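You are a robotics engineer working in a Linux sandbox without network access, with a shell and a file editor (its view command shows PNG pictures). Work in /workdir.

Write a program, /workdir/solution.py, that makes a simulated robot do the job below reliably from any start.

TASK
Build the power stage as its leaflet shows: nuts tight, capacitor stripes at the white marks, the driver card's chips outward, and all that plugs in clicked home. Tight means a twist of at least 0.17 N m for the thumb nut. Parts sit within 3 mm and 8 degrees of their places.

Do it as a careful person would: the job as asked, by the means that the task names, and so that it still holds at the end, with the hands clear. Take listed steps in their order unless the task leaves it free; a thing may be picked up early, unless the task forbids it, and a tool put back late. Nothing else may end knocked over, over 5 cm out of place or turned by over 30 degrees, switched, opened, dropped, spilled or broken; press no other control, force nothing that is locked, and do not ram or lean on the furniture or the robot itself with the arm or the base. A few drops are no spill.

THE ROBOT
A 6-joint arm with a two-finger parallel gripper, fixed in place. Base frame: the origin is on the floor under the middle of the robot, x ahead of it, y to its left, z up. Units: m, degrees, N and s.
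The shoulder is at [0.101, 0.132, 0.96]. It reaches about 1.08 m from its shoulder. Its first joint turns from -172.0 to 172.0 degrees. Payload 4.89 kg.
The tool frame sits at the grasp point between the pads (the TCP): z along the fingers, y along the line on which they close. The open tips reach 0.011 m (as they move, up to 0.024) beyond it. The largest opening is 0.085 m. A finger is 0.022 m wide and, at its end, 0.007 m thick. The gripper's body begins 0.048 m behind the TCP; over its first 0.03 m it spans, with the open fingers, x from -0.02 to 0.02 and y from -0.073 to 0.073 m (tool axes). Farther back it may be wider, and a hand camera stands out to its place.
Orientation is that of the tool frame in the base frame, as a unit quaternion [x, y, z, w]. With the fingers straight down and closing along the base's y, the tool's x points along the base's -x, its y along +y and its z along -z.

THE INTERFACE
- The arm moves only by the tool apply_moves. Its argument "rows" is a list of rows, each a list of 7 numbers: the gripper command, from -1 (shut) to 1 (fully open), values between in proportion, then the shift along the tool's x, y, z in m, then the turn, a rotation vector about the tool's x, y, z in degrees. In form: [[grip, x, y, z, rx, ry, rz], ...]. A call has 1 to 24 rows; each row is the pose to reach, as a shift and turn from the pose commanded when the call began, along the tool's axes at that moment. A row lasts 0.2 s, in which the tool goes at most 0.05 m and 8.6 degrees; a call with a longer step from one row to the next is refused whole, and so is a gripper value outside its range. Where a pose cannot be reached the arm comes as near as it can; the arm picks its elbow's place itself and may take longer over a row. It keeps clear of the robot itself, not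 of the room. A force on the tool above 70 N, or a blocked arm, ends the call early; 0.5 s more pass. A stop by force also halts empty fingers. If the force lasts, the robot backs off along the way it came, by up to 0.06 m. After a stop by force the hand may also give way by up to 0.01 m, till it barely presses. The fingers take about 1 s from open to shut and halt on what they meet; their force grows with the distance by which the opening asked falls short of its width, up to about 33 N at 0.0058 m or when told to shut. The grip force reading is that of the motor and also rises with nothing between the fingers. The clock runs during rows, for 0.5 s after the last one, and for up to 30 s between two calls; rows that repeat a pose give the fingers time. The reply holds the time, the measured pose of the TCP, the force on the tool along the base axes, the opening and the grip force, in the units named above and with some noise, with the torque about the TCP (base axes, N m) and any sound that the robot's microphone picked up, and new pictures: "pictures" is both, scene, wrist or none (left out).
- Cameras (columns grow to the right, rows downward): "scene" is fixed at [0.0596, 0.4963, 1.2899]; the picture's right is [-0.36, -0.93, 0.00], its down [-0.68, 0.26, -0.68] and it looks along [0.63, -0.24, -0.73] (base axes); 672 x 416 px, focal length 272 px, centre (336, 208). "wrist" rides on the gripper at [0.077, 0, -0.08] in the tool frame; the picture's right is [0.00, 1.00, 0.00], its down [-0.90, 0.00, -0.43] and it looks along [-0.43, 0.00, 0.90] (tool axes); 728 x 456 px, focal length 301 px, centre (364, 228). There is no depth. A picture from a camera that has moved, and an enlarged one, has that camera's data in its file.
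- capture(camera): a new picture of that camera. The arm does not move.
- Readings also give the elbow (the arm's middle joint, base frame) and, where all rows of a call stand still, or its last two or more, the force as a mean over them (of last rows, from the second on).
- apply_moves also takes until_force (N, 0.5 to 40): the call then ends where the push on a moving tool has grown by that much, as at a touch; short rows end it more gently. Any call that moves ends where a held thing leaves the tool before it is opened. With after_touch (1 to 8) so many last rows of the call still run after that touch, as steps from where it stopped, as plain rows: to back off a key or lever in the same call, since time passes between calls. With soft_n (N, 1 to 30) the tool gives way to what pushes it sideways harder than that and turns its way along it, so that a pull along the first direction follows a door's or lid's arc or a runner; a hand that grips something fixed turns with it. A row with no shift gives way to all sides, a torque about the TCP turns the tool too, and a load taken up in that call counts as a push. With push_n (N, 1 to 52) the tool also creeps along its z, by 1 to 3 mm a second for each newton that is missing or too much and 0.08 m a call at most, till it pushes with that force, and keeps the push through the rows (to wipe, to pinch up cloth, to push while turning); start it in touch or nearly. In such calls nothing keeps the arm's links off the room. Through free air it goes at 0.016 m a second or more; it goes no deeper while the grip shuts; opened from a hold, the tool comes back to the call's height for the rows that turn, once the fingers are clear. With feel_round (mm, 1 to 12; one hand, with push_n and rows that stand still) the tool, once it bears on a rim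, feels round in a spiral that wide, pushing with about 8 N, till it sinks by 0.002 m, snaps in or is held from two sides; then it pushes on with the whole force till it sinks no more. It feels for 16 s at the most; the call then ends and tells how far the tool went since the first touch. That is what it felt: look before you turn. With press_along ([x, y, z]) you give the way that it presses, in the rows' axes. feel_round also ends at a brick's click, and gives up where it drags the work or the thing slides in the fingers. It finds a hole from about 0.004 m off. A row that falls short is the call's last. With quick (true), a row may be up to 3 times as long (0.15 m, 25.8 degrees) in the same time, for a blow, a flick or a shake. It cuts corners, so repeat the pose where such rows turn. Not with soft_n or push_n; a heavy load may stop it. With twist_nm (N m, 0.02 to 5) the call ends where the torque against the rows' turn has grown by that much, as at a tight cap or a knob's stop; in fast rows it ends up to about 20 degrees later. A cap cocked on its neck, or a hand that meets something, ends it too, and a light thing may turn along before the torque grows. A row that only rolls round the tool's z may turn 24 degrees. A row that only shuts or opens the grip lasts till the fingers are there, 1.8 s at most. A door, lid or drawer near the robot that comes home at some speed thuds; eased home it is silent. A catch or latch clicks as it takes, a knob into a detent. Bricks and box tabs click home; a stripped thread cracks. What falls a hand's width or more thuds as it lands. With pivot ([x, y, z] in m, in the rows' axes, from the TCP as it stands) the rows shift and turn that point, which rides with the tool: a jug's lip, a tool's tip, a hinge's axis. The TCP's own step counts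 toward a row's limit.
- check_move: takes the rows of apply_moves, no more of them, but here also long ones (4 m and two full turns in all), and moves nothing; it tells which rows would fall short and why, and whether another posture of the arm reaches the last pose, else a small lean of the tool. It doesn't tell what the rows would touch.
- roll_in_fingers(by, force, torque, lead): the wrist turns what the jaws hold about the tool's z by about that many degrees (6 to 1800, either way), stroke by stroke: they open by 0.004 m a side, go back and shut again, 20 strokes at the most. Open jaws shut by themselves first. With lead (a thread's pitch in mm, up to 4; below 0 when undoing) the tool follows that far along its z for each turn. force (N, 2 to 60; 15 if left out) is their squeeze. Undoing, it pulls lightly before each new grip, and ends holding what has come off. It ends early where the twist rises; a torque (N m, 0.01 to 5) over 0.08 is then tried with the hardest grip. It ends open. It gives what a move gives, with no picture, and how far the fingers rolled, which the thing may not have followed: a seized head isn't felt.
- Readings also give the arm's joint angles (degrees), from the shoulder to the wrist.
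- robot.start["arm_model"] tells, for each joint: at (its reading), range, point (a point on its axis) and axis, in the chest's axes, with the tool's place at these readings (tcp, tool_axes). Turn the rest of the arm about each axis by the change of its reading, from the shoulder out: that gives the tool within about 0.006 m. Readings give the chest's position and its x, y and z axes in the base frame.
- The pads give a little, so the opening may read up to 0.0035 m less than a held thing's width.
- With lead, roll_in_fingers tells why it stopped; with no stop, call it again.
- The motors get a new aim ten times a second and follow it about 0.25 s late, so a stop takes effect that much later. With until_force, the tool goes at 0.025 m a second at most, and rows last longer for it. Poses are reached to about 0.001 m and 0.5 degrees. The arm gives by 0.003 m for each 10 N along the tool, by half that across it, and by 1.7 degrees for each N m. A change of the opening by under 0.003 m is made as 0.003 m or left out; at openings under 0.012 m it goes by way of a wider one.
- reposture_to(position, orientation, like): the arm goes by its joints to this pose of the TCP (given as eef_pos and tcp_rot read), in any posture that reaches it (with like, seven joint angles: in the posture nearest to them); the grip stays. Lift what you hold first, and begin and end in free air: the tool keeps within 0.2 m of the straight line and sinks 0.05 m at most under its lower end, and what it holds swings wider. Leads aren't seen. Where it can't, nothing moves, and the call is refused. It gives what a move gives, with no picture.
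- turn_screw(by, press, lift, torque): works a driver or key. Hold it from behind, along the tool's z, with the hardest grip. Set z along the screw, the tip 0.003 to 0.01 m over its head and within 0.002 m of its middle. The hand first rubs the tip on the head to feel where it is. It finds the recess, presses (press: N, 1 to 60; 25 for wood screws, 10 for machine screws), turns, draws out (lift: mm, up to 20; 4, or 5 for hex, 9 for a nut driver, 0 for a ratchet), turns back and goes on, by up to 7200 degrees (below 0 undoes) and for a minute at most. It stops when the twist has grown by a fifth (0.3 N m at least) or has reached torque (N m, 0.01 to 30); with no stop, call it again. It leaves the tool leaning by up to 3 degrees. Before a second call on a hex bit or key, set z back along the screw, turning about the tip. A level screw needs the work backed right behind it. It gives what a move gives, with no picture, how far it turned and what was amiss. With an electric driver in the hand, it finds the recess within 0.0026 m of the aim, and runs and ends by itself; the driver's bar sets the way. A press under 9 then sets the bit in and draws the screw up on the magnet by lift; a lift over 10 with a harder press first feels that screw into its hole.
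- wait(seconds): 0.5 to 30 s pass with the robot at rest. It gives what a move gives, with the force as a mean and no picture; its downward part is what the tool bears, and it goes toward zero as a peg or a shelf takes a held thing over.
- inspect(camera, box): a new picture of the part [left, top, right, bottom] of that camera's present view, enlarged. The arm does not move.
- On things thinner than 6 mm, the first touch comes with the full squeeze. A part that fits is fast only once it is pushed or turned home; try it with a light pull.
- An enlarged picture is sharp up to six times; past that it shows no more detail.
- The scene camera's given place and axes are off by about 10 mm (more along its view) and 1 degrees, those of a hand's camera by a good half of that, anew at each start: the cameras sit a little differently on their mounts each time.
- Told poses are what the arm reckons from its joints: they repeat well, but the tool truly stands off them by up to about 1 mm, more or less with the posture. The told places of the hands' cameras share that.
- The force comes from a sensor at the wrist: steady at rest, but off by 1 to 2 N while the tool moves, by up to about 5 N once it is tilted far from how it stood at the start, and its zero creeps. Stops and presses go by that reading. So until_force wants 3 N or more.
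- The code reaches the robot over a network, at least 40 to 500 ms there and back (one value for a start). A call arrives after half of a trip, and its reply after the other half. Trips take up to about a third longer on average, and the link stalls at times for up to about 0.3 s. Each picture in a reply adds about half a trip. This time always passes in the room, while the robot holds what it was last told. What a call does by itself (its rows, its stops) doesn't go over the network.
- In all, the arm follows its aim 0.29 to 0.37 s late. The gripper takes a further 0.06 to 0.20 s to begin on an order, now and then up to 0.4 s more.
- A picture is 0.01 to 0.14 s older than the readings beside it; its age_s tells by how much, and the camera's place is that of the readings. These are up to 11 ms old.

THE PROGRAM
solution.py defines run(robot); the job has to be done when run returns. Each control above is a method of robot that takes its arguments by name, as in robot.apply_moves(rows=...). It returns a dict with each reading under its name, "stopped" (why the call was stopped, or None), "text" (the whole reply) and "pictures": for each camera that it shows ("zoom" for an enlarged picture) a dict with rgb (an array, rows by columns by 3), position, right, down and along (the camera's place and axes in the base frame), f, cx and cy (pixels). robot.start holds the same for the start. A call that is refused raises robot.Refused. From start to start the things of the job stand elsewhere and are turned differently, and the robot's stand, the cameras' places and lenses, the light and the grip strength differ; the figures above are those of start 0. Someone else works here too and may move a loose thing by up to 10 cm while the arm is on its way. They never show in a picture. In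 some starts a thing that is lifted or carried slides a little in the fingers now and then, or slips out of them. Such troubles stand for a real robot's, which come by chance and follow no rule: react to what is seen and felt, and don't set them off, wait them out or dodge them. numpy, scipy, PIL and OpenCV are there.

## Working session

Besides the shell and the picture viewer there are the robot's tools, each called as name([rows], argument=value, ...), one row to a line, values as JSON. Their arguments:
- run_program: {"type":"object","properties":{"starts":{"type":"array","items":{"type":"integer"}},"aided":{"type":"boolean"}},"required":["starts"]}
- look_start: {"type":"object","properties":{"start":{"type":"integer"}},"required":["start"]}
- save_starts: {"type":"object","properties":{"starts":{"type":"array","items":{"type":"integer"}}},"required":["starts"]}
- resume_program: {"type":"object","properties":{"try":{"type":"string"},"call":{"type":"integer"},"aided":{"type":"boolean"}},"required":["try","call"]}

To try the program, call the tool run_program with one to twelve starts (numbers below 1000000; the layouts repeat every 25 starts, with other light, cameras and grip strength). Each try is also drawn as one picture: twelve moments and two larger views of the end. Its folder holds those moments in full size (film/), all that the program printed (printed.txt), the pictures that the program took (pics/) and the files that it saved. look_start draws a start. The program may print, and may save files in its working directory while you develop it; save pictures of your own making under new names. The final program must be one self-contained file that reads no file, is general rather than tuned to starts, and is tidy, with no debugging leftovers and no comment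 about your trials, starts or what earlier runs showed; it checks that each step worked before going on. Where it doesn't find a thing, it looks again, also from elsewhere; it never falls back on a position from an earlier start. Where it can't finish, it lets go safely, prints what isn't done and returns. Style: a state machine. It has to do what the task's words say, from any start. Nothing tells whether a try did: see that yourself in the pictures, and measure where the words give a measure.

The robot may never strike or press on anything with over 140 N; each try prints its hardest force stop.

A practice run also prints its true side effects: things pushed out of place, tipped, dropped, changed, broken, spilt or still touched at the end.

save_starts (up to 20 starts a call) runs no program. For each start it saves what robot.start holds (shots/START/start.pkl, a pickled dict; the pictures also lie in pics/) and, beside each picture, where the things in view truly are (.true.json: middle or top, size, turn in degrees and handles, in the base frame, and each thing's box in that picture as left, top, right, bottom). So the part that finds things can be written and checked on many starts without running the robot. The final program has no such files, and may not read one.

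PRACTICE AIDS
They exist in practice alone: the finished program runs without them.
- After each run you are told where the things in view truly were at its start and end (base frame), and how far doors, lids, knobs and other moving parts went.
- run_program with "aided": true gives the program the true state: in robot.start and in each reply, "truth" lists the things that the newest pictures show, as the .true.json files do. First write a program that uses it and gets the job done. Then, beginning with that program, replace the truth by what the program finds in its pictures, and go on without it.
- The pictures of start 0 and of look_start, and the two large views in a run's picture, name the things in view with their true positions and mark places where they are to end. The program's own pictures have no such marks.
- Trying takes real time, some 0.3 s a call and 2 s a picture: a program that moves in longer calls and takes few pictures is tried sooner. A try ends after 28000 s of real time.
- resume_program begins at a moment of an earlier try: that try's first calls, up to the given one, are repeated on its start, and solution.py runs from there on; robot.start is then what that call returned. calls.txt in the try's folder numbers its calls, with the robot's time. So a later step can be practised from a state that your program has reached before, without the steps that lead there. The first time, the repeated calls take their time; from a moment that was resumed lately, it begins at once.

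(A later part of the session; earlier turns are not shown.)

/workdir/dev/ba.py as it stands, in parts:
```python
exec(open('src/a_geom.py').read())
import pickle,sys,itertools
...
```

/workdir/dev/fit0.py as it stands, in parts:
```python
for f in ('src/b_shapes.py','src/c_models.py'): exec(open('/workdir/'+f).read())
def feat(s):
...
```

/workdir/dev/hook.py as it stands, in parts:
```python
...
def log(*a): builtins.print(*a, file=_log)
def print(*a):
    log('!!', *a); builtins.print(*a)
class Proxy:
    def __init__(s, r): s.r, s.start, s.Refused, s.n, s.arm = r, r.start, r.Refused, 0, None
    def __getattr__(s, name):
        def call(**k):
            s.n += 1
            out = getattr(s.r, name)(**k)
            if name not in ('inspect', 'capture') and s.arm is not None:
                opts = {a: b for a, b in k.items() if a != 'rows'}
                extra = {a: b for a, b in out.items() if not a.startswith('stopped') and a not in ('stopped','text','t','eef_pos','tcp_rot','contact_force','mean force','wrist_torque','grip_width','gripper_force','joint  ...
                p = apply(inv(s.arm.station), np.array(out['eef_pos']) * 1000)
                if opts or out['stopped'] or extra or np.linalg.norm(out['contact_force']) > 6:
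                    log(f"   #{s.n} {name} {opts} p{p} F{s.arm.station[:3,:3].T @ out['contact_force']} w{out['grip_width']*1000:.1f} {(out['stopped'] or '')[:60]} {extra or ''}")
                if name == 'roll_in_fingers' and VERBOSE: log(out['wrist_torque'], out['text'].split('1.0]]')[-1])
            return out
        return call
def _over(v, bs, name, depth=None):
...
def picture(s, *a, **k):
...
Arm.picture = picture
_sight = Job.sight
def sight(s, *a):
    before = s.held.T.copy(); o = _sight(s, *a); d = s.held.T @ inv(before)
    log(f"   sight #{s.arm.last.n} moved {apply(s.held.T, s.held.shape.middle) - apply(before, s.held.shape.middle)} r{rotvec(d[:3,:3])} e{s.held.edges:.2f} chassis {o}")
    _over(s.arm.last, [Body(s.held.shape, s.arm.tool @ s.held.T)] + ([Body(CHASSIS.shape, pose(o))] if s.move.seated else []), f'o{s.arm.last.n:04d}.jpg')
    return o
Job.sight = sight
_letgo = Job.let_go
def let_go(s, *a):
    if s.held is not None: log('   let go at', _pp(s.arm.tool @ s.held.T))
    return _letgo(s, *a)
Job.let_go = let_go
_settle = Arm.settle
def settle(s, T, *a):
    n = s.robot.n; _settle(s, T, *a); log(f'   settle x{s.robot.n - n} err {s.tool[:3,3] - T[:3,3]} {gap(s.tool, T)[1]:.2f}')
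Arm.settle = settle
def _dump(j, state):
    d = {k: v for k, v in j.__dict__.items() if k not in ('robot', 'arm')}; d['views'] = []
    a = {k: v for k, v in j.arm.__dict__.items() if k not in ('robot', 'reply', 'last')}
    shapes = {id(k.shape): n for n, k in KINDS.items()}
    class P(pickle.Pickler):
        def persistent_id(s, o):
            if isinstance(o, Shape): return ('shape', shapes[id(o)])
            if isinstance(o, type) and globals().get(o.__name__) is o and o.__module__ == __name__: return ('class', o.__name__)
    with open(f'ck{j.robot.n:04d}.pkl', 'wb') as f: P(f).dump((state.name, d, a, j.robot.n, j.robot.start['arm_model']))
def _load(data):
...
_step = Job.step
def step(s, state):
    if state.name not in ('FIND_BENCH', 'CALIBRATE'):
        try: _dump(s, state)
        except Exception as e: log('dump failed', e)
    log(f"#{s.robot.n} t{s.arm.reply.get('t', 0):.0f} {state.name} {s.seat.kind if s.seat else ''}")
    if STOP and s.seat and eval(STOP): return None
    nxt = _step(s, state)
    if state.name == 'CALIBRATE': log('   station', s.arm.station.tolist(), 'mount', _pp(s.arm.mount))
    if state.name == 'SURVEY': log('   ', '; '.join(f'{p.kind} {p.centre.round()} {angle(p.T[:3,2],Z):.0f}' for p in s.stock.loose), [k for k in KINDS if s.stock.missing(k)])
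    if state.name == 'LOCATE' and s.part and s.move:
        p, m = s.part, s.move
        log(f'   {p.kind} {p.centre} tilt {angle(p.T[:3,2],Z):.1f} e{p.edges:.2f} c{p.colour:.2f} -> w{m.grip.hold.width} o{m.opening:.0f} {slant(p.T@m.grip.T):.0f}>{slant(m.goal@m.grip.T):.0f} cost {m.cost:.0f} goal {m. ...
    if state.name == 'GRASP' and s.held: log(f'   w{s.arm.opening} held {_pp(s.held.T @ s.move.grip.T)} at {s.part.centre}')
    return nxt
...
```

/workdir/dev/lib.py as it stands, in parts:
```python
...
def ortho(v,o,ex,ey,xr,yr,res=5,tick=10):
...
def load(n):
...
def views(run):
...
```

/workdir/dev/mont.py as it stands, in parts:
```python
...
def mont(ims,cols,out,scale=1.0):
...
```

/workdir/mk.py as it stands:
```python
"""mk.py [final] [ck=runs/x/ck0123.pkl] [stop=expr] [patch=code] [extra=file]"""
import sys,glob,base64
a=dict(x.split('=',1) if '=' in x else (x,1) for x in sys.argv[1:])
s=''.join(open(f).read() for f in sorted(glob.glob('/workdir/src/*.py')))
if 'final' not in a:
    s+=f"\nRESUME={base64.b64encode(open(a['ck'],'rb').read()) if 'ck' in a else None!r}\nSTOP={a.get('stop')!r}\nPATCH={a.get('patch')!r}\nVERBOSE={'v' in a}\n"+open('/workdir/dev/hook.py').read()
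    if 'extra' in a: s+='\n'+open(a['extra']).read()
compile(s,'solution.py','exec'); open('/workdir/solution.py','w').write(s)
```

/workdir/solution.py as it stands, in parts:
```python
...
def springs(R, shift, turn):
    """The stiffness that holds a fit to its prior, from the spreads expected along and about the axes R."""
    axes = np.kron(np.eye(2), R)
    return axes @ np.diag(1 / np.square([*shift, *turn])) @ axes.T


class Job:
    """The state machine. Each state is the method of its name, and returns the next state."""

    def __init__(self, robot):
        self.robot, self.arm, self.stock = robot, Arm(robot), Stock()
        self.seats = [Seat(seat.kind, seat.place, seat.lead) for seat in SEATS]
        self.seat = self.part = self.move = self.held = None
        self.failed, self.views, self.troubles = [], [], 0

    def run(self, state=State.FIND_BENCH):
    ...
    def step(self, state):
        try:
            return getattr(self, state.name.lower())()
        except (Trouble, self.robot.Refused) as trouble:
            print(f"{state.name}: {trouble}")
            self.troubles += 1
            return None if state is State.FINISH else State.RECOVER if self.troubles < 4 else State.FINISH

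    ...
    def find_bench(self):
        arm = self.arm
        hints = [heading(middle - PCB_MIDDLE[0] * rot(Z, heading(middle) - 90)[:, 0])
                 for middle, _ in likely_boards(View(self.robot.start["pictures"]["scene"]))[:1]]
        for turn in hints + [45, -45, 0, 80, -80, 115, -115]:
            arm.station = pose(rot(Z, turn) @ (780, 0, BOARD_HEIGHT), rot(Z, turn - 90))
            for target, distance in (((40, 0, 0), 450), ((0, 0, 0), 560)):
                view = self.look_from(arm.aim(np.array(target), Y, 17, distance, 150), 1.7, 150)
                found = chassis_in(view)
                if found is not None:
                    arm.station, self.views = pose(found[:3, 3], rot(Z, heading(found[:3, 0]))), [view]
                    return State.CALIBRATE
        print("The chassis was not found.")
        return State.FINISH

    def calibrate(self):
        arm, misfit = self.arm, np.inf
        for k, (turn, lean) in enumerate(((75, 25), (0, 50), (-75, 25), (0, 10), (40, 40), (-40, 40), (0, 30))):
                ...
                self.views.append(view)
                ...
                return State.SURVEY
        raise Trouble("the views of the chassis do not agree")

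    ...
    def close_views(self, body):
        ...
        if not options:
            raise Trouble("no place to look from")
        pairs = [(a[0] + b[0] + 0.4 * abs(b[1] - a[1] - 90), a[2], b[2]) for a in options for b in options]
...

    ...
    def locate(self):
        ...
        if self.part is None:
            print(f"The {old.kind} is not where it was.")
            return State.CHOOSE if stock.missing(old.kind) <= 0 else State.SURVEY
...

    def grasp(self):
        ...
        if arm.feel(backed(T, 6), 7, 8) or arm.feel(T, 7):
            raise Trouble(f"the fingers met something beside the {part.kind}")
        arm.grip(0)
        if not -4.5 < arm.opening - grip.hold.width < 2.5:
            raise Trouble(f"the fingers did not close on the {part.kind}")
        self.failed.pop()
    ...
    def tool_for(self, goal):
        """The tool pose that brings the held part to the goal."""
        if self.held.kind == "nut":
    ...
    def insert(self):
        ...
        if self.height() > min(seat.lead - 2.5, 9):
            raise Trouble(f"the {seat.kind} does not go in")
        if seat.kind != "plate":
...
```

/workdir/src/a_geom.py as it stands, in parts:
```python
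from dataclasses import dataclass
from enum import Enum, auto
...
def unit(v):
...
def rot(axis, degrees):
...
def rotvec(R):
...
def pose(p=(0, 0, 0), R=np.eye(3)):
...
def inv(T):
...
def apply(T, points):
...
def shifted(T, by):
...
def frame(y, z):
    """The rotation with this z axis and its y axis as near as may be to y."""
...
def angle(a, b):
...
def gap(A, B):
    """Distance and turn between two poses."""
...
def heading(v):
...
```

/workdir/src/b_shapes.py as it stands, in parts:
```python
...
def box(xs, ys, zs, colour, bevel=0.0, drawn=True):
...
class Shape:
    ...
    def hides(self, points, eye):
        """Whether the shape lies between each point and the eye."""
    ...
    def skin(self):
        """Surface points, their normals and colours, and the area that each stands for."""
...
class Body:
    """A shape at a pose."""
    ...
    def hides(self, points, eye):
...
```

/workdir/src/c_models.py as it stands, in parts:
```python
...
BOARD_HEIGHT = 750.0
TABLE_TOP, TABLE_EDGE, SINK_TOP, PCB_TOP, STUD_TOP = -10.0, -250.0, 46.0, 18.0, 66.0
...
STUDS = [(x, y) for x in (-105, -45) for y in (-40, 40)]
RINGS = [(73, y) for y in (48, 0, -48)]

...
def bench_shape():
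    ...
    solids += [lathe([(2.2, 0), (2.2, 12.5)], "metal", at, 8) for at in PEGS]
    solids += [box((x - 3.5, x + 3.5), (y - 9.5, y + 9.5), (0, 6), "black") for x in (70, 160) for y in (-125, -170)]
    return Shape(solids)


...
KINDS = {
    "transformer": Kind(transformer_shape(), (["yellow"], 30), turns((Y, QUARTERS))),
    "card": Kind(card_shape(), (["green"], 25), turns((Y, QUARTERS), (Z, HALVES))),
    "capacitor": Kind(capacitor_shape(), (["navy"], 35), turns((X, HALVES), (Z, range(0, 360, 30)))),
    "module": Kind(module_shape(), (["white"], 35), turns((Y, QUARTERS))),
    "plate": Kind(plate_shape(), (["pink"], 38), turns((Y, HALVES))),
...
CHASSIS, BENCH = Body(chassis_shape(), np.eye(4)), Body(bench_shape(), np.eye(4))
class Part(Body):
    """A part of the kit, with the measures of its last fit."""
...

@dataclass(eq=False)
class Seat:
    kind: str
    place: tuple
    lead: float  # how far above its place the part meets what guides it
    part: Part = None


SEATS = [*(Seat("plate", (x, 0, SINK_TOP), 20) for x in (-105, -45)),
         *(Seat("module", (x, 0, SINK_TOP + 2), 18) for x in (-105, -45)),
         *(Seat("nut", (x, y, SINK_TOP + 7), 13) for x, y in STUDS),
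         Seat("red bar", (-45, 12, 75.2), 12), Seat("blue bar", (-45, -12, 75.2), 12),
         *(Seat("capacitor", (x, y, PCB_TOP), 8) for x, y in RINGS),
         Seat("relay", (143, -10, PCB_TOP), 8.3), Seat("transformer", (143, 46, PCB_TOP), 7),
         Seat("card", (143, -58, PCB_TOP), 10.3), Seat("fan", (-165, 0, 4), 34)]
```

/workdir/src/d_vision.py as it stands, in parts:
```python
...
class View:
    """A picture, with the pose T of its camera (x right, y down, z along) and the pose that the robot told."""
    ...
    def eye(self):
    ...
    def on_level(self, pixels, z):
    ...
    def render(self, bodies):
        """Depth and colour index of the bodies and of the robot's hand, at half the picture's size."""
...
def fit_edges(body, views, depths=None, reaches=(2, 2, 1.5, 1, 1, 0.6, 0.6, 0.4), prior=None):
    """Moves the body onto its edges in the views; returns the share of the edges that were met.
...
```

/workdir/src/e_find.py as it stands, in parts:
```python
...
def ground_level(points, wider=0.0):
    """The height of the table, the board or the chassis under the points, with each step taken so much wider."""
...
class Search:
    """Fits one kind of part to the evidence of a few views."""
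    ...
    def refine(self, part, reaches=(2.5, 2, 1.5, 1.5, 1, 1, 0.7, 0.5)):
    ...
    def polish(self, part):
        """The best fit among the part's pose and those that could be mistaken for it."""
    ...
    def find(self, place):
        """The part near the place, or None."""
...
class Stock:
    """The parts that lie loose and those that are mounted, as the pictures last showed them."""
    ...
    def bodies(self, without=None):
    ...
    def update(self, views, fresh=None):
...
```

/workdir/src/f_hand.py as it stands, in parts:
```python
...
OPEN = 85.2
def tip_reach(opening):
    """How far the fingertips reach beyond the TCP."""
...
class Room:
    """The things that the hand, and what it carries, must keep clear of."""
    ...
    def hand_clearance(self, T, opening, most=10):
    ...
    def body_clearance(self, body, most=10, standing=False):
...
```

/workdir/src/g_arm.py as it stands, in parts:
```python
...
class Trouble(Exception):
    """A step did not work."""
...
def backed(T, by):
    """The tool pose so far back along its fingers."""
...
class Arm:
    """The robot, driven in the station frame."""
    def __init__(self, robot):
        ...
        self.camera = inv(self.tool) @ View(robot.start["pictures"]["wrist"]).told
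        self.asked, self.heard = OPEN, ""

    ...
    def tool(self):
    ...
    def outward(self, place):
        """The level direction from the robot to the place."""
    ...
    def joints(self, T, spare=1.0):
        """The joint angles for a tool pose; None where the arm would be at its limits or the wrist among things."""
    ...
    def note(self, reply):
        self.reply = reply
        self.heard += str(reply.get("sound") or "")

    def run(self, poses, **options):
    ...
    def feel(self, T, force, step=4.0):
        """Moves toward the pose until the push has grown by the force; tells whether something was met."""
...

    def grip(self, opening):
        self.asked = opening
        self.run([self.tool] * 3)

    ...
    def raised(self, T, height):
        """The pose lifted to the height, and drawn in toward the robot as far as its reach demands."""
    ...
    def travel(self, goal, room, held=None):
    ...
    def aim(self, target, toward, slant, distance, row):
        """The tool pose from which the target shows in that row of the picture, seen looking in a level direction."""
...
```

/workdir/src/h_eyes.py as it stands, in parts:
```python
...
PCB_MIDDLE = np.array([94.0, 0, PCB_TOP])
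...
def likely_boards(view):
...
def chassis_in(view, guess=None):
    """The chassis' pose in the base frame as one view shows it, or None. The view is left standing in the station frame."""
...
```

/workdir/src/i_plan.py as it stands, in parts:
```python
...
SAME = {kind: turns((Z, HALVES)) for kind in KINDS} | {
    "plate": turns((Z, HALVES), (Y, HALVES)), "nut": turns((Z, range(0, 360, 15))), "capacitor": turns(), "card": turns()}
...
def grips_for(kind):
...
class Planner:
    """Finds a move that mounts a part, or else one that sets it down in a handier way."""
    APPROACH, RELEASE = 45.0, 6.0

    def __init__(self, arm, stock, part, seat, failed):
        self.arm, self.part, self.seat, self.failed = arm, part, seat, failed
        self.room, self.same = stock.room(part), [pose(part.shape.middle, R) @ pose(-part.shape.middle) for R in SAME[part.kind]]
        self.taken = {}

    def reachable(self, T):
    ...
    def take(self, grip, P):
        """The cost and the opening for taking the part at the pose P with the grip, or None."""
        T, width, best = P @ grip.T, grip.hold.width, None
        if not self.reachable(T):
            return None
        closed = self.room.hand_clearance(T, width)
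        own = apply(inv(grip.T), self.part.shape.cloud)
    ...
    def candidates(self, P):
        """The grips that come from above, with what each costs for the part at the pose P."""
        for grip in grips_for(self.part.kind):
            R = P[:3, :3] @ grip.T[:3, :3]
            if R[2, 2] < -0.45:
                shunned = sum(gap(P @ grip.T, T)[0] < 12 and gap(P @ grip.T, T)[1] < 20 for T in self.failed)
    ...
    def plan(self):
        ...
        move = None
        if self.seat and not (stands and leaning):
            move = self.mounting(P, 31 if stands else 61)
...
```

```bash
cd /workdir && cat > /tmp/a.py <<'E'
import json,glob
for n in range(20):
    T={}
    for f in glob.glob(f'/workdir/shots/{n}/pics/*.true.json'):
        for t in json.load(open(f))['things']: T[(t['name'],tuple(t['centre']))]=t
    o={}
    for t in T.values(): o.setdefault(t['name'].split()[-1] if 'bar' not in t['name'] else t['name'][:3],[]).append(t['tilt'])
    print(n,' '.join(f"{k}{v}" for k,v in o.items()).replace(', ',','))
E
python3 /tmp/a.py; cat > /tmp/b.py <<'E'
exec(open('/workdir/dev/lib.py').read())
for r in ('011','012','013','014','015'):
    try:
        V=views(r); print(r,[(n,V[n].on_level(V[n].size/2,0).round().tolist()[:2]) for n in V][:40])
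    except Exception as e: print(r,e)
E
python3 /tmp/b.py | cut -c1-900
```

```text
0 plate[0,0] module[0,0] fan[0] nut[77,0,0,77] red[0] blu[0] capacitor[90,89,90] transformer[93] relay[90]
1 plate[0,0] module[0,0] fan[0] nut[77,77,102,76] red[0] blu[0] capacitor[89,0,90] transformer[0] relay[90]
2 plate[0,0] module[0,0] fan[0] nut[58,0,0,88] red[90] blu[0] capacitor[90,90,90] transformer[93] relay[90]
3 plate[0,0] module[0,0] fan[0] nut[77,0,0,76] red[0] blu[0] capacitor[90,90,90] transformer[93] relay[90]
4 plate[0,0] module[0,0] fan[90] nut[77,0,77,73] red[0] blu[0] capacitor[90,0,90] transformer[138] relay[90]
5 plate[0,0] module[0,0] fan[0] nut[0,77,77,77] red[0] blu[74] capacitor[90,90,90] transformer[93] relay[90]
6 plate[0,0] module[0,0] fan[15] nut[77,76,0,77] red[0] blu[107] capacitor[90,0,90] transformer[93] relay[90]
7 plate[0,0] module[0,0] fan[0] nut[72,0,78,76] red[0] blu[0] capacitor[90,90,90] transformer[98] relay[90]
8 plate[0,0] module[0,0] fan[0] nut[77,77,0,77] red[0] blu[0] capacitor[90,90,90] transformer[93] relay[112]
9 plate[0,0] module[0,0] fan[0] nut[77,77,76,0] red[0] blu[90] capacitor[90,90,90] transformer[93] relay[90]
10 plate[0,0] module[0,0] fan[0] nut[77,0,0,77] red[0] blu[0] capacitor[90,90,90] transformer[93] relay[90]
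11 plate[0,0] module[0,0] fan[0] nut[77,0,0,70] red[0] blu[0] capacitor[90,90,90] transformer[93] relay[90]
12 plate[0,0] module[0,0] fan[90] nut[77,77,77,77] red[0] blu[0] capacitor[90,90,78] transformer[93] relay[90]
13 plate[0,0] module[0,0] fan[90] nut[58,77,0,77] red[0] blu[0] capacitor[90,90,90] transformer[93] relay[80]
14 plate[0,0] module[0,0] fan[0] nut[77,77,77,77] red[0] blu[0] capacitor[0,90,90] transformer[93] relay[90]
15 plate[0,0] module[0,0] fan[0] nut[77,0,0,78] red[0] blu[0] capacitor[90,90,90] transformer[108] relay[90]
16 plate[0,0] module[0,0] fan[0] nut[77,77,0,104] red[111] blu[0] capacitor[90,90,89] transformer[0] relay[90]
17 plate[0,0] module[0,0] fan[0] nut[77,58,77,77] red[0] blu[90] capacitor[90,90,90] transformer[93] relay[112]
18 plate[0,0] module[0,0] fan[0] nut[77,97,77,77] red[117] blu[0] capacitor[90,90,90] transformer[93] relay[90]
19 plate[0,0] module[0,0] fan[0] nut[77,77,68,0] red[0] blu[0] capacitor[90,76,90] transformer[93] relay[90]
011 [(2, [39.0, -1.0]), (4, [4.0, 4.0]), (6, [10.0, 24.0]), (8, [18.0, 3.0]), (10, [10.0, 2.0]), (12, [-440.0, -76.0]), (14, [-219.0, -77.0]), (16, [0.0, -74.0]), (18, [217.0, -76.0]), (20, [427.0, -98.0]), (22, [-342.0, 46.0]), (24, [-347.0, 41.0]), (26, [-348.0, 53.0])]
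012 [(26, [-347.0, 53.0]), (33, [-106.0, 66.0]), (35, [-108.0, 56.0])]
013 [(33, [-106.0, 65.0]), (35, [-108.0, 56.0]), (43, [-266.0, 44.0]), (45, [-272.0, 41.0]), (47, [-273.0, 53.0]), (54, [-48.0, 64.0]), (56, [-48.0, 55.0]), (64, [-369.0, -146.0]), (66, [-383.0, -154.0]), (68, [-387.0, -156.0]), (75, [-108.0, 72.0]), (77, [-109.0, 63.0]), (86, [-258.0, -101.0]), (88, [-273.0, -105.0]), (90, [-268.0, -96.0]), (97, [-48.0, 74.0]), (99, [-48.0, 61.0]), (108, [-111.0, -141.0]), (110, [-128.0, -142.0]), (112, [-134.0, -172.0]), (119, [-116.0, 50.0]), (121, [-115.0, 39.0]), (129, [-108.0, 20.0])]
014 [(129, [-108.0, 24.0]), (132, [-79.0, 18.0])]
015 [(141, [-61.0, -142.0]), (143, [-78.0, -141.0]), (145, [-84.0, -172.0]), (152, [-115.0, 131.0]), (154, [-114.0, 120.0]), (162, [-107.0, 101.0]), (173, [-171.0, -191.0]), (175, [-175.0, -192.0]), (177, [-191.0, -201.0]), (185, [-68.0, 2705.0]), (187, [-36.0, 3524.0]), (195, [-49.0, 21.0]), (206, [-11.0, -123.0]), (208, [-18.0, -123.0]), (210, [-3.0, -105.0])]
```

```bash
cd /workdir && cat > /tmp/b.py <<'E'
exec(open('/workdir/dev/lib.py').read())
V=views('013')
ims=[ortho(V[n],(0,0,z),X,Y,(-385,-235),(-10,110),4) for n,z in ((43,8),(45,8))]
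mont(ims,2,'/workdir/pics/m.png',1)
E
python3 /tmp/b.py
```

```text
(no output)
```

View /workdir/pics/m.png

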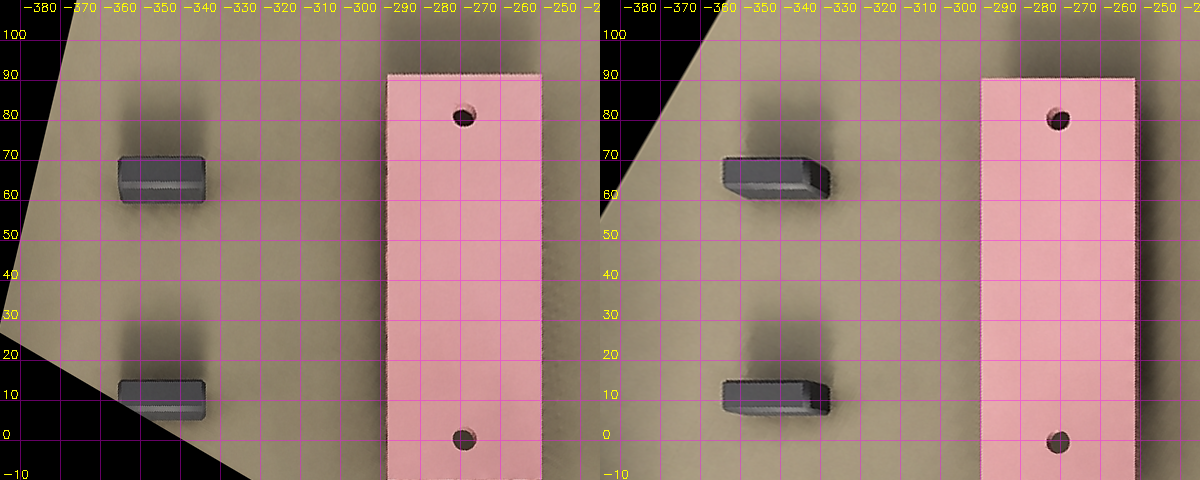

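```bash
cd /workdir && rm -rf runs/016_start0/pics/[0-9][0-9][0-9][0-9]_* runs/016_start0/o[1-4]*.jpg runs/016_start0/ck[1-4]*.pkl && python3 - <<'E'
import re
def sub(f,a,b,n=1):
    s=open(f).read(); assert s.count(a)>=1,(f,a); open(f,'w').write(s.replace(a,b) if n==0 else s.replace(a,b,n))
c='src/c_models.py'
sub(c,'RINGS = [(73, y)','RINGS = [(72, y)')
sub(c,'''for x in (70, 160) for y in (-125, -170)]
''','''for x in (70, 160) for y in (-125, -170)]
    solids += [box((x - 11, x + 11), (y - 3, y + 3), (0, 7.8), "black") for x in (-344, -272) for y in (12, 68)]
''')
s=open(c).read(); s=s[:s.index('@dataclass(eq=False)\nclass Seat')]
s+='''@dataclass(eq=False)
class Seat:
    kind: str
    place: tuple
    lead: float         # how far above its place the part meets what guides it
    rest: float = 1.5   # how far above its place a light push leaves it
    clicks: bool = True
    part: Part = None
    steps: int = 0


SEATS = [*(Seat("plate", (x, 0, SINK_TOP), 20, 4.5, False) for x in (-105, -45)),
         *(Seat("module", (x, 0, SINK_TOP + 2), 18, 0, False) for x in (-105, -45)),
         *(Seat("nut", (x, y, SINK_TOP + 7), 13, 5, False) for x, y in STUDS),
         Seat("red bar", (-45, 12, 75.2), 12), Seat("blue bar", (-45, -12, 75.2), 12),
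         *(Seat("capacitor", (x, y, PCB_TOP), 8) for x, y in RINGS),
         Seat("relay", (143, -10, PCB_TOP), 8.3), Seat("transformer", (143, 46, PCB_TOP), 7),
         Seat("card", (143, -58, PCB_TOP), 10.3), Seat("fan", (-165, 0, 4), 34)]
'''
open(c,'w').write(s)
sub('src/a_geom.py','from dataclasses import dataclass','from dataclasses import dataclass, replace')
g='src/g_arm.py'
sub(g,'self.asked, self.heard = OPEN, ""','self.asked, self.load, self.clicked = OPEN, None, False')
sub(g,'''        self.reply = reply
        self.heard += str(reply.get("sound") or "")
''','''        """Takes in a reply. Load is the width of what the fingers should be holding."""
        self.reply = reply
        self.clicked |= any(sound in str(reply.get("heard")) for sound in ("snap", "click"))
        if self.load and self.opening < max(self.load - 5, self.load / 2):
            self.load = None
            raise Trouble("the part slipped in the fingers")
''')
sub(g,'''    def grip(self, opening):
        self.asked = opening
''','''    def work_in(self, force):
        """Pushes straight down, feeling round for the way in."""
        self.run([self.tool] * 2, push_n=force, feel_round=3, press_along=(-self.tool[2, :3]).tolist())

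    def grip(self, opening):
        self.asked, self.load = opening, None
''')
p='src/i_plan.py'
sub(p,'''    """Finds a move that mounts a part, or else one that sets it down in a handier way."""
''','''    """Finds a move that mounts a part, or else one that sets it down in a handier way.

    It shuns the tool poses that have failed. A part that is in the fingers already comes with its grip.
    """
''')
sub(p,'''seat, failed):
        self.arm, self.part, self.seat, self.failed = arm, part, seat, failed
        self.room, self.same = stock.room(part), [pose(part.shape.middle, R) @ pose(-part.shape.middle) for R in SAME[part.kind]]
        self.taken = {}
''','''seat, failed=(), grip=None):
        self.arm, self.part, self.seat, self.failed, self.grip = arm, part, seat, failed, grip
        self.room, self.same, self.taken = stock.room(part), equivalents(part.kind), {}
''')
sub(p,'''@dataclass(eq=False)
class Grip:''','''def equivalents(kind):
    middle = KINDS[kind].shape.middle
    return [pose(middle, R) @ pose(-middle) for R in SAME[kind]]


def sits_in(part, seat, far=2.5, turn=5.0):
    gaps = [gap(part.T, pose(seat.place) @ S) for S in equivalents(seat.kind)]
    return part.kind == seat.kind and any(off < far and (angle(part.T[:3, 2], Z) if part.kind == "nut" else by) < turn for off, by in gaps)


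@dataclass(eq=False)
class Grip:''')
sub(p,'''        T, width, best = P @ grip.T, grip.hold.width, None
''','''        T, width, best = P @ grip.T, grip.hold.width, None
        if self.grip:
            return 0, width
''')
sub(p,'''        for grip in grips_for(self.part.kind):
            R = P[:3, :3] @ grip.T[:3, :3]
            if R[2, 2] < -0.45:''','''        for grip in [self.grip] if self.grip else grips_for(self.part.kind):
            R = P[:3, :3] @ grip.T[:3, :3]
            if self.grip or R[2, 2] < -0.45:''')
sub(p,'if self.seat and not (stands and leaning):','if self.seat and (self.grip or not (stands and leaning)):')
E
cat > src/j_job.py <<'E'


# ---------------------------------------------------------------- the job

class State(Enum):
    FIND_BENCH = auto()
    CALIBRATE = auto()
    SURVEY = auto()
    CHOOSE = auto()
    SEARCH = auto()
    LOCATE = auto()
    GRASP = auto()
    SET_DOWN = auto()
    ALIGN = auto()
    INSERT = auto()
    PRESS = auto()
    TIGHTEN = auto()
    CHECK = auto()
    RECOVER = auto()
    PUT_ASIDE = auto()
    INSPECT = auto()
    FINISH = auto()


STEPS_PER_SEAT, STEPS_BEFORE_SEATS = 80, 12
NUT_TORQUE = 0.24
SEARCH_PLACES = [np.array([x, y, 0.0]) for x in range(-450, 451, 180) for y in (-140, 50)]


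def springs(R, shift, turn):
    """The stiffness that holds a fit to its prior, from the spreads expected along and about the axes R."""
    axes = np.kron(np.eye(2), R)
    return axes @ np.diag(1 / np.square([*shift, *turn])) @ axes.T


class Job:
    """The state machine. Each state is the method of its name, and returns the next state."""

    def __init__(self, robot):
        self.robot, self.arm, self.stock = robot, Arm(robot), Stock()
        self.seats, self.rng = [replace(seat) for seat in SEATS], np.random.default_rng(0)
        self.seat = self.part = self.move = None
        self.held = None           # the part in the fingers, in the tool frame
        self.lost = np.zeros(3)    # where a part that is missing was last known
        self.views, self.searched, self.failed = [], [], []
        self.steps = self.troubles = self.misses = 0

    def run(self, state=State.FIND_BENCH):
        while state:
            state = self.step(state)

    def step(self, state):
        counter, limit = (self.seat, STEPS_PER_SEAT) if self.seat else (self, STEPS_BEFORE_SEATS)
        counter.steps += 1
        if counter.steps > limit:
            state = State.FINISH
        try:
            return getattr(self, state.name.lower())()
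        except (Trouble, self.robot.Refused) as trouble:
            print(f"{state.name}: {trouble}")
            self.troubles += 1
            return None if state is State.FINISH else State.RECOVER if self.seat else State.FIND_BENCH

    # ------------------------------------------------------------ looking

    def look_from(self, T, zoom, row):
        self.arm.asked = OPEN
        self.arm.travel(T, self.stock.room())
        return self.arm.picture(zoom, row)

    def two_views(self, body, distance=240, zoom=2.5, row=190):
        """Views of a body from two sides about a right angle apart; after troubles, the sides vary."""
        arm, room, target = self.arm, self.stock.room(), body.centre
        points = apply(body.T, body.shape.skin[0][:40])
        others = [other for other in self.stock.bodies(body) if other is not BENCH and other.distance(target[None])[0] > 0]
        options = []
        for turn in range(-135, 136, 15):
            for lean, farther in ((32, 0), (42, 0), (20, 20), (32, 60)):
                T = arm.aim(target, rot(Z, turn) @ arm.outward(target), lean, distance + farther, row)
                if arm.joints(T) is not None and room.hand_clearance(T, OPEN, 22) >= 22:
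                    hidden = np.any([other.hides(points, (T @ arm.camera)[:3, 3]) for other in others], axis=0).mean()
                    cost = 60 * hidden + 0.3 * abs(lean - 32) + 0.1 * farther + (turn / 45) ** 2
                    options.append((cost + 15 * min(self.troubles, 2) * self.rng.random(), turn, T))
        if not options:
            raise Trouble("no place to look from")
        pairs = [(a[0] + b[0] + 0.4 * abs(b[1] - a[1] - 90), a[2], b[2]) for a in options for b in options]
        poses = min(pairs, key=lambda pair: pair[0])[1:]
        return [self.look_from(T, zoom, row) for T in sorted(poses, key=lambda T: gap(T, arm.tool)[1])]

    def seen(self, part, views, give=(0.2, 0.15)):
        """The part as its edges show it near its pose, given how freely it may rise and tip; None if it is not there."""
        search, fit = self.stock.search(part.kind, views, part), Part(part.kind, part.T)
        rise, tip = give
        fit_edges(fit, views, search.depths, prior=(part.T, springs(np.eye(3), (1, 1, rise), (tip, tip, 1.5 * tip))))
        search.rate(fit)
        there = fit.plain or fit.edges > 0.6 and fit.colour > -0.5
        return fit if there and np.linalg.norm(fit.centre - part.centre) < 3.5 else None

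    def find_bench(self):
        arm = self.arm
        hints = [heading(middle - PCB_MIDDLE[0] * rot(Z, heading(middle) - 90)[:, 0])
                 for middle, _ in likely_boards(View(self.robot.start["pictures"]["scene"]))[:1]]
        for turn in hints + [45, -45, 0, 80, -80, 115, -115]:
            arm.station = pose(rot(Z, turn) @ (780, 0, BOARD_HEIGHT), rot(Z, turn - 90))
            for target, distance in (((40, 0, 0), 450), ((0, 0, 0), 560)):
                view = self.look_from(arm.aim(np.array(target), Y, 17, distance, 150), 1.7, 150)
                found = chassis_in(view)
                if found is not None:
                    arm.station, self.views = pose(found[:3, 3], rot(Z, heading(found[:3, 0]))), [view]
                    return State.CALIBRATE
        print("The chassis was not found.")
        return State.FINISH

    def calibrate(self):
        arm, misfit = self.arm, np.inf
        for turn, lean in ((75, 25), (0, 50), (-75, 25), (0, 10), (40, 40), (-40, 40), (0, 30)):
            view = self.look_from(arm.aim(np.array([10, 0, 20.0]), rot(Z, turn) @ Y, lean, 330, 150), 1.7, 150)
            if chassis_in(view, view.told @ inv(view.T)) is not None:
                self.views.append(view)
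                arm.station, arm.mount, misfit = calibrate(self.views, arm.station, arm.mount)
            if len(self.views) >= 5 and misfit < 0.7:
                return State.SURVEY
        raise Trouble("the views of the chassis do not agree")

    def survey(self):
        arm, views = self.arm, []
        for x in (-440, -220, 0, 220, 440):
            target = np.array([x, -75, 0.0])
            views.append(self.look_from(arm.aim(target, unit(2 * Y + arm.outward(target)), 15, 520, 150), 1.7, 150))
        self.stock.update(views)
        return State.CHOOSE

    def search(self):
        """Looks at one more stretch of the bench, outward from where the missing part was last known."""
        lost = np.clip(self.lost, (-520, -190, 0), (520, 90, 0))
        places = [place for place in (lost, *SEARCH_PLACES) if all(np.linalg.norm(place - done) > 60 for done in self.searched)]
        if not places:
            places, self.searched, self.troubles = [lost], [], self.troubles + 1
        place = min(places, key=lambda place: np.linalg.norm(place - lost))
        self.searched.append(place)
        self.stock.update(self.two_views(Part(self.seat.kind, pose(place + ground_level(place) * Z)), 330, 1.7, 150))
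        return State.CHOOSE

    # ------------------------------------------------------------ taking a part

    def choose(self):
        seat = next((seat for seat in self.seats if seat.part is None), None)
        if seat is None:
            return State.INSPECT
        self.seat = seat
        parts = [part for part in self.stock.loose if part.kind == seat.kind]
        if not parts:
            return State.SEARCH
        self.part = min(parts, key=self.effort) if len(parts) > 1 else parts[0]
        return State.LOCATE

    def plan(self, part, grip=None):
        return Planner(self.arm, self.stock, part, self.seat if part.kind == self.seat.kind else None, self.failed, grip).plan()

    def effort(self, part):
        move = self.plan(part)
        return -1 if sits_in(part, self.seat, 8, 15) else move.cost + 30 * (not move.seated) if move else 1e3

    def locate(self):
        stock, old = self.stock, self.part
        views = self.two_views(old)
        stock.loose.remove(old)
        search = stock.search(old.kind, views)
        fits = [search.polish(search.refine(Part(old.kind, old.T), (4, 3, 3, 2, 1.5, 1, 1, 0.7, 0.5))), search.find(old.centre)]
        part = self.part = max((fit for fit in fits if fit and fit.plain), key=lambda fit: fit.score, default=None)
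        stock.loose += [part] if part else []
        stock.update(views, part)
        if part is None:
            print(f"The {old.kind} is not where it was.")
            self.lost, self.troubles = old.centre, self.troubles + 1
            return State.CHOOSE
        if part.kind == "nut" and sits_in(part, self.seat, 7) and self.troubles < 3:
            stock.loose.remove(part)
            return State.TIGHTEN
        self.move = self.plan(part)
        if self.move:
            return State.GRASP
        spacing = lambda other: other.distance(apply(part.T, part.shape.cloud)).min()
        neighbours = sorted((other for other in stock.loose if other is not part and spacing(other) < 90), key=spacing)
        self.part = next((other for other in neighbours if self.plan(other)), None)
        if self.part is None:
            raise Trouble(f"no way to take the {part.kind}")
        return State.LOCATE

    def grasp(self):
        arm, part, grip = self.arm, self.part, self.move.grip
        self.failed.append(part.T @ grip.T)
        arm.travel(backed(part.T @ grip.T, Planner.APPROACH), self.stock.room())
        seen = self.seen(part, [arm.picture(2, 250)])
        if not seen:
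            print(f"The {part.kind} does not show where it should.")
            self.troubles += 1
            return State.LOCATE
        part.T = seen.T
        T = part.T @ grip.T
        arm.grip(self.move.opening)
        if arm.feel(backed(T, 6), 7, 8) or arm.feel(T, 7) and gap(arm.tool, T)[0] > 2.5:
            raise Trouble(f"the fingers met something beside the {part.kind}")
        arm.grip(0)
        if not max(grip.hold.width - 4.5, 1) < arm.opening < grip.hold.width + 2.5:
            raise Trouble(f"the fingers did not close on the {part.kind}")
        self.failed.pop()
        self.stock.loose.remove(part)
        self.held, arm.load, self.misses, self.searched = Part(part.kind, inv(arm.tool) @ part.T), arm.opening, 0, []
        self.held.T[1, 3] = inv(grip.T)[1, 3]
        if arm.feel(shifted(arm.tool, 22 * Z), 10):
            self.let_go()
            if sits_in(part, self.seat):
                return State.CHECK
            self.stock.loose.append(part)
            self.failed.append(T)
            raise Trouble(f"the {part.kind} is caught")
        return State.ALIGN if self.move.seated else State.SET_DOWN

    # ------------------------------------------------------------ holding a part

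    def sight(self, slack):
        """Fits the part in the fingers anew, from other guesses too if it has slid; returns the view."""
        arm, kind = self.arm, self.held.kind
        view = arm.picture(1.5 if self.held.shape.radius > 50 else 2, 290)
        depth, stiffness = view.render([])[0], springs(arm.tool[:3, :3], (slack, 0.7, slack), (0.7, 2 * slack, 0.7))
        reaches = (4, 4, 3, 2, 2, 1.5) * (slack > 1) + (1.5, 1, 1, 0.7, 0.5, 0.5, 0.4, 0.3)
        pads = pose((tip_reach(arm.opening) - 6) * Z)

        def fitted(x, z, turn):
            part = Part(kind, arm.tool @ pose((x, 0, z)) @ pads @ pose(R=rot(Y, turn)) @ inv(pads) @ self.held.T)
            part.edges = fit_edges(part, [view], [depth], reaches, (part.T, stiffness))
            return part

        best = fitted(0, 0, 0)
        if best.edges < 0.7:
            rival = max((fitted(x, z, turn) for x in (-5, 0, 5) for z in (-3, 3, 8) for turn in (-24, -12, 0, 12, 24)), key=lambda part: part.edges)
            best = rival if rival.edges > best.edges + 0.15 else best
        if best.edges < 0.35:
            raise Trouble(f"the {kind} does not show in the fingers as it should")
        self.held = Part(kind, inv(arm.tool) @ best.T)
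        self.held.edges = best.edges
        return view

    def seat_offset(self, view):
        """The shift at which the view shows the seat, against where the arm reckons it."""
        chassis = Body(CHASSIS.shape, np.eye(4))
        depth = view.render([Body(self.held.shape, self.arm.tool @ self.held.T), *self.stock.mounted])[0]
        prior = np.eye(4), springs(np.eye(3), (1, 1, 0.3), (0.02, 0.02, 0.05))
        fit_edges(chassis, [view], [depth], (1.5, 1.5, 1, 1, 0.7, 0.5, 0.5, 0.4), prior)
        return apply(chassis.T, self.seat.place) - self.seat.place

    def has_slid(self):
        """Whether the part sits so differently in the fingers that the move had to be planned anew."""
        grip = Grip(self.move.grip.hold, inv(self.held.T), 0)
        far, turn = gap(grip.T, self.move.grip.T)
        if far < 3 and turn < 6:
            return False
        move = self.plan(Part(self.held.kind, self.arm.tool @ self.held.T), grip)
        if not move:
            self.misses += 3
            raise Trouble(f"the {self.held.kind} has slid too far in the fingers")
        self.move = move
        return True

    def tool_for(self, goal):
        """The tool pose that brings the held part to the goal."""
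        if self.held.kind == "nut":
            planned = goal @ self.move.grip.T
            axis = planned[:3, :3] @ self.held.T[:3, 2]
            R = rot(np.cross(axis, goal[:3, 2]) + 1e-9 * X, angle(axis, goal[:3, 2])) @ planned[:3, :3]
            return pose(goal[:3, 3] - R @ self.held.T[:3, 3], R)
        return goal @ inv(self.held.T)

    def height(self):
        """How far the held part is above its goal."""
        return (self.arm.tool @ self.held.T)[2, 3] - self.move.goal[2, 3]

    def let_go(self):
        arm = self.arm
        self.lost, self.held = arm.tool[:3, 3], None
        arm.grip(min(self.move.grip.hold.width + Planner.RELEASE, OPEN))
        arm.move(backed(arm.tool, Planner.APPROACH), 8)

    def set_down(self):
        arm, goal, kind = self.arm, self.move.goal, self.held.kind
        arm.travel(self.tool_for(shifted(goal, 18 * Z)), self.stock.room(), self.held)
        self.sight(3)
        if self.has_slid():
            return State.ALIGN if self.move.seated else State.SET_DOWN
        arm.feel(self.tool_for(shifted(goal, 6 * Z)), 4, 6) or arm.feel(self.tool_for(shifted(goal, -6 * Z)), 4, 1.5)
        if not -5 < self.height() < 5:
            raise Trouble(f"the {kind} did not meet the board where it should")
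        self.part = Part(kind, arm.tool @ self.held.T)
        self.stock.loose.append(self.part)
        self.let_go()
        return State.LOCATE if kind == self.seat.kind else State.CHOOSE

    # ------------------------------------------------------------ mounting it

    def align(self):
        arm, lead, goal = self.arm, self.seat.lead, self.move.goal
        arm.travel(self.tool_for(shifted(goal, (lead + 16) * Z)), self.stock.room(), self.held)
        offset = self.seat_offset(self.sight(3))
        if self.has_slid():
            return State.ALIGN if self.move.seated else State.SET_DOWN
        arm.settle(self.tool_for(shifted(goal, offset + (lead + 3) * Z)), 1)
        offset = self.seat_offset(self.sight(1))
        arm.settle(self.tool_for(shifted(goal, offset + (lead + 2) * Z)))
        return State.INSERT

    def insert(self):
        arm, seat = self.arm, self.seat
        arm.clicked = False
        arm.feel(shifted(arm.tool, ((3.8 if seat.kind == "plate" else -3) - self.height()) * Z), 6, 1.5)
        if self.height() > seat.rest + 2.5:
            arm.work_in(14 if seat.clicks else 9)
        if abs(self.height() - seat.rest) > 2.8:
            raise Trouble(f"the {seat.kind} does not go in")
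        if seat.clicks:
            return State.PRESS
        self.let_go()
        return State.TIGHTEN if seat.kind == "nut" else State.CHECK

    def press(self):
        arm = self.arm
        for force in (28, 38):
            if not arm.clicked:
                arm.feel(shifted(arm.tool, -(0.35 * force + 4) * Z), force, 1.5)
        if not arm.clicked:
            arm.feel(shifted(arm.tool, 16 * Z), 40, 1.5)
            raise Trouble(f"the {self.seat.kind} did not click home")
        self.let_go()
        return State.CHECK

    def tighten(self):
        arm, room = self.arm, self.stock.room()
        nut = Part("nut", pose(np.array(self.seat.place) + self.seat.rest * Z))
        at = np.array(self.seat.place) + (35.3 + tip_reach(24)) * Z
        T = min((pose(at, frame(side * X, -Z)) for side in (1, -1)), key=lambda T: T[:3, 0] @ arm.outward(at))
        arm.asked, self.lost = 36, nut.centre
        arm.travel(shifted(T, 40 * Z), Room([*self.stock.bodies(), nut]))
        if not self.seen(nut, [arm.picture(2, 250)], (3, 1)):
            raise Trouble("the nut does not stand on its stud")
        if arm.feel(T, 7):
            raise Trouble("the fingers met something beside the nut")
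        for _ in range(6):
            arm.note(self.robot.roll_in_fingers(by=720, force=25, torque=NUT_TORQUE, lead=0.7))
            if "torque" in (arm.reply["stopped"] or ""):
                arm.move(shifted(arm.tool, 40 * Z), 10)
                return State.CHECK
            arm.move(pose(at, arm.tool[:3, :3]))
        raise Trouble("the nut does not get tight")

    def in_place(self, part, seat, views):
        fit = self.seen(part, views, (1, 0.7))
        return fit is not None and sits_in(fit, seat)

    def check(self):
        seat = self.seat
        part = Part(seat.kind, pose(seat.place))
        self.lost = part.centre
        if not (self.in_place(part, seat, [self.arm.picture(2, 250)]) or self.in_place(part, seat, self.two_views(part))):
            raise Trouble(f"the {seat.kind} does not sit in its place")
        seat.part, self.troubles, self.failed = part, 0, []
        self.stock.mounted.append(part)
        return State.CHOOSE

    # ------------------------------------------------------------ troubles, and the end

    def recover(self):
        """Backs away. A part that is still held as it should be gets another try."""
        arm = self.arm
        if self.held:
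            self.lost, as_before = arm.tool[:3, 3], arm.load is not None
            arm.grip(0)
            if arm.opening > 1:
                arm.load, self.misses = arm.opening, self.misses + 1
                arm.feel(shifted(arm.tool, 20 * Z), 25)
                return State.ALIGN if as_before and self.move.seated and self.misses < 3 else State.PUT_ASIDE
            self.held = None
        else:
            arm.grip(min(max(arm.asked, arm.opening + 8), OPEN))
        arm.feel(backed(arm.tool, Planner.APPROACH), 15, 8)
        return State.CHOOSE

    def put_aside(self):
        """Lowers what is in the fingers onto a free place of the board, however it hangs, to be found and taken anew."""
        arm, room = self.arm, self.stock.room()
        spots = Planner(arm, self.stock, Part(self.held.kind, arm.tool @ self.held.T), None).spots
        poses = [pose(spot + 26 * Z, frame(rot(Z, turn) @ X, -Z)) for _, spot in spots for turn in range(0, 360, 30)]
        poses = [T for T in poses if arm.joints(T) is not None and room.hand_clearance(T, arm.opening + 8) > 2
                 and room.body_clearance(Body(self.held.shape, T @ self.held.T), standing=True) > 5]
        if poses:
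            T = min(poses[:12], key=lambda T: gap(T, arm.tool)[1])
            arm.travel(shifted(T, 90 * Z), room, self.held)
        arm.feel(shifted(arm.tool, (10 - arm.tool[2, 3]) * Z), 4)
        self.let_go()
        return State.CHOOSE

    def inspect(self):
        """Looks the whole stage over; a part that has left its place is to be mounted again."""
        views = self.two_views(CHASSIS, 330, 1.7, 150)
        for seat in self.seats:
            part = seat.part
            if seat.kind != "plate" and not (self.in_place(part, seat, views) or self.in_place(part, seat, self.two_views(part))):
                print(f"The {seat.kind} does not show in its place.")
                self.stock.mounted.remove(part)
                seat.part, self.lost = None, part.centre
                return State.CHOOSE
        return State.FINISH

    def finish(self):
        arm = self.arm
        undone = [seat.kind for seat in self.seats if seat.part is None]
        print("Not done: " + ", ".join(undone) + "." if undone else "The power stage is built.")
        if self.held:
            arm.feel(shifted(arm.tool, 20 * Z), 25)
            self.put_aside()
        arm.move(arm.raised(arm.tool, 200))
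        return None


def run(robot):
    Job(robot).run()
E
python3 - <<'E'
s=open('/workdir/dev/hook.py').read()
a=s.index("_sight = Job.sight"); b=s.index("_letgo =")
s=s[:a]+'''_sight = Job.sight
def sight(s, *a):
    before = s.held.T.copy()
    try: return _sight(s, *a)
    finally:
        d = s.held.T @ inv(before)
        log(f"   sight #{s.arm.last.n} moved {apply(s.held.T, s.held.shape.middle) - apply(before, s.held.shape.middle)} r{rotvec(d[:3,:3])} e{s.held.edges:.2f}")
        _over(s.arm.last, [Body(s.held.shape, s.arm.tool @ s.held.T)] + ([CHASSIS] if s.move.seated else []), f'o{s.arm.last.n:04d}.jpg')
Job.sight = sight
_off = Job.seat_offset
def seat_offset(s, v):
    o = _off(s, v); log('   offset', o); return o
Job.seat_offset = seat_offset
_rate = Search.rate
def rate(s, part):
    Search.last = _rate(s, part); return part
Search.rate = rate
_seen = Job.seen
def seen(s, part, views, *a):
    out = _seen(s, part, views, *a); f = Search.last
    log(f"   seen {part.kind} #{views[-1].n} {'ok' if out else 'NO'} d{f.centre - part.centre} r{gap(f.T, part.T)[1]:.1f} e{f.edges:.2f} c{f.colour:.2f} a{f.area / f.shape.least_area:.2f}")
    if not out: _over(views[-1], [f], f'o{views[-1].n:04d}.jpg')
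    return out
Job.seen = seen
'''+s[b:]
s=s.replace("            s.n += 1\n","            s.n += 1\n            if s.n > LIMIT: raise RuntimeError('call limit')\n")
s=s.replace("class Proxy:","LIMIT = 1100\nclass Proxy:")
s=s.replace("{(out['stopped'] or '')[:60]}","{(out['stopped'] or '').replace('the force on the tool changed by as much as', 'F')[:110]}")
s=s.replace("    if state.name == 'LOCATE' and s.part and s.move:","    if state.name == 'LOCATE' and nxt is State.GRASP:")
s=s.replace("if state.name == 'SURVEY':","if state.name in ('SURVEY', 'SEARCH'):")
s=s.replace("    nxt = _step(s, state)\n","    t0 = time.process_time(); nxt = _step(s, state); t0 = time.process_time() - t0\n    if t0 > 20: log(f'   cpu {t0:.0f}')\n    if state.name == 'INSERT' and s.held: log(f'   height {s.height():.1f}')\n")
open('/workdir/dev/hook.py','w').write(s)
E
python3 mk.py && cat runs/016_start0/calls.txt | head -3; ls runs/015_start0 | grep -v '^ck\|^o0'
```

```text
1 3.6 s apply_moves
2 3.8 s inspect
3 7.6 s apply_moves
calls.txt
film
film.png
log.txt
pics
printed.txt
solution.py
views.pkl
```

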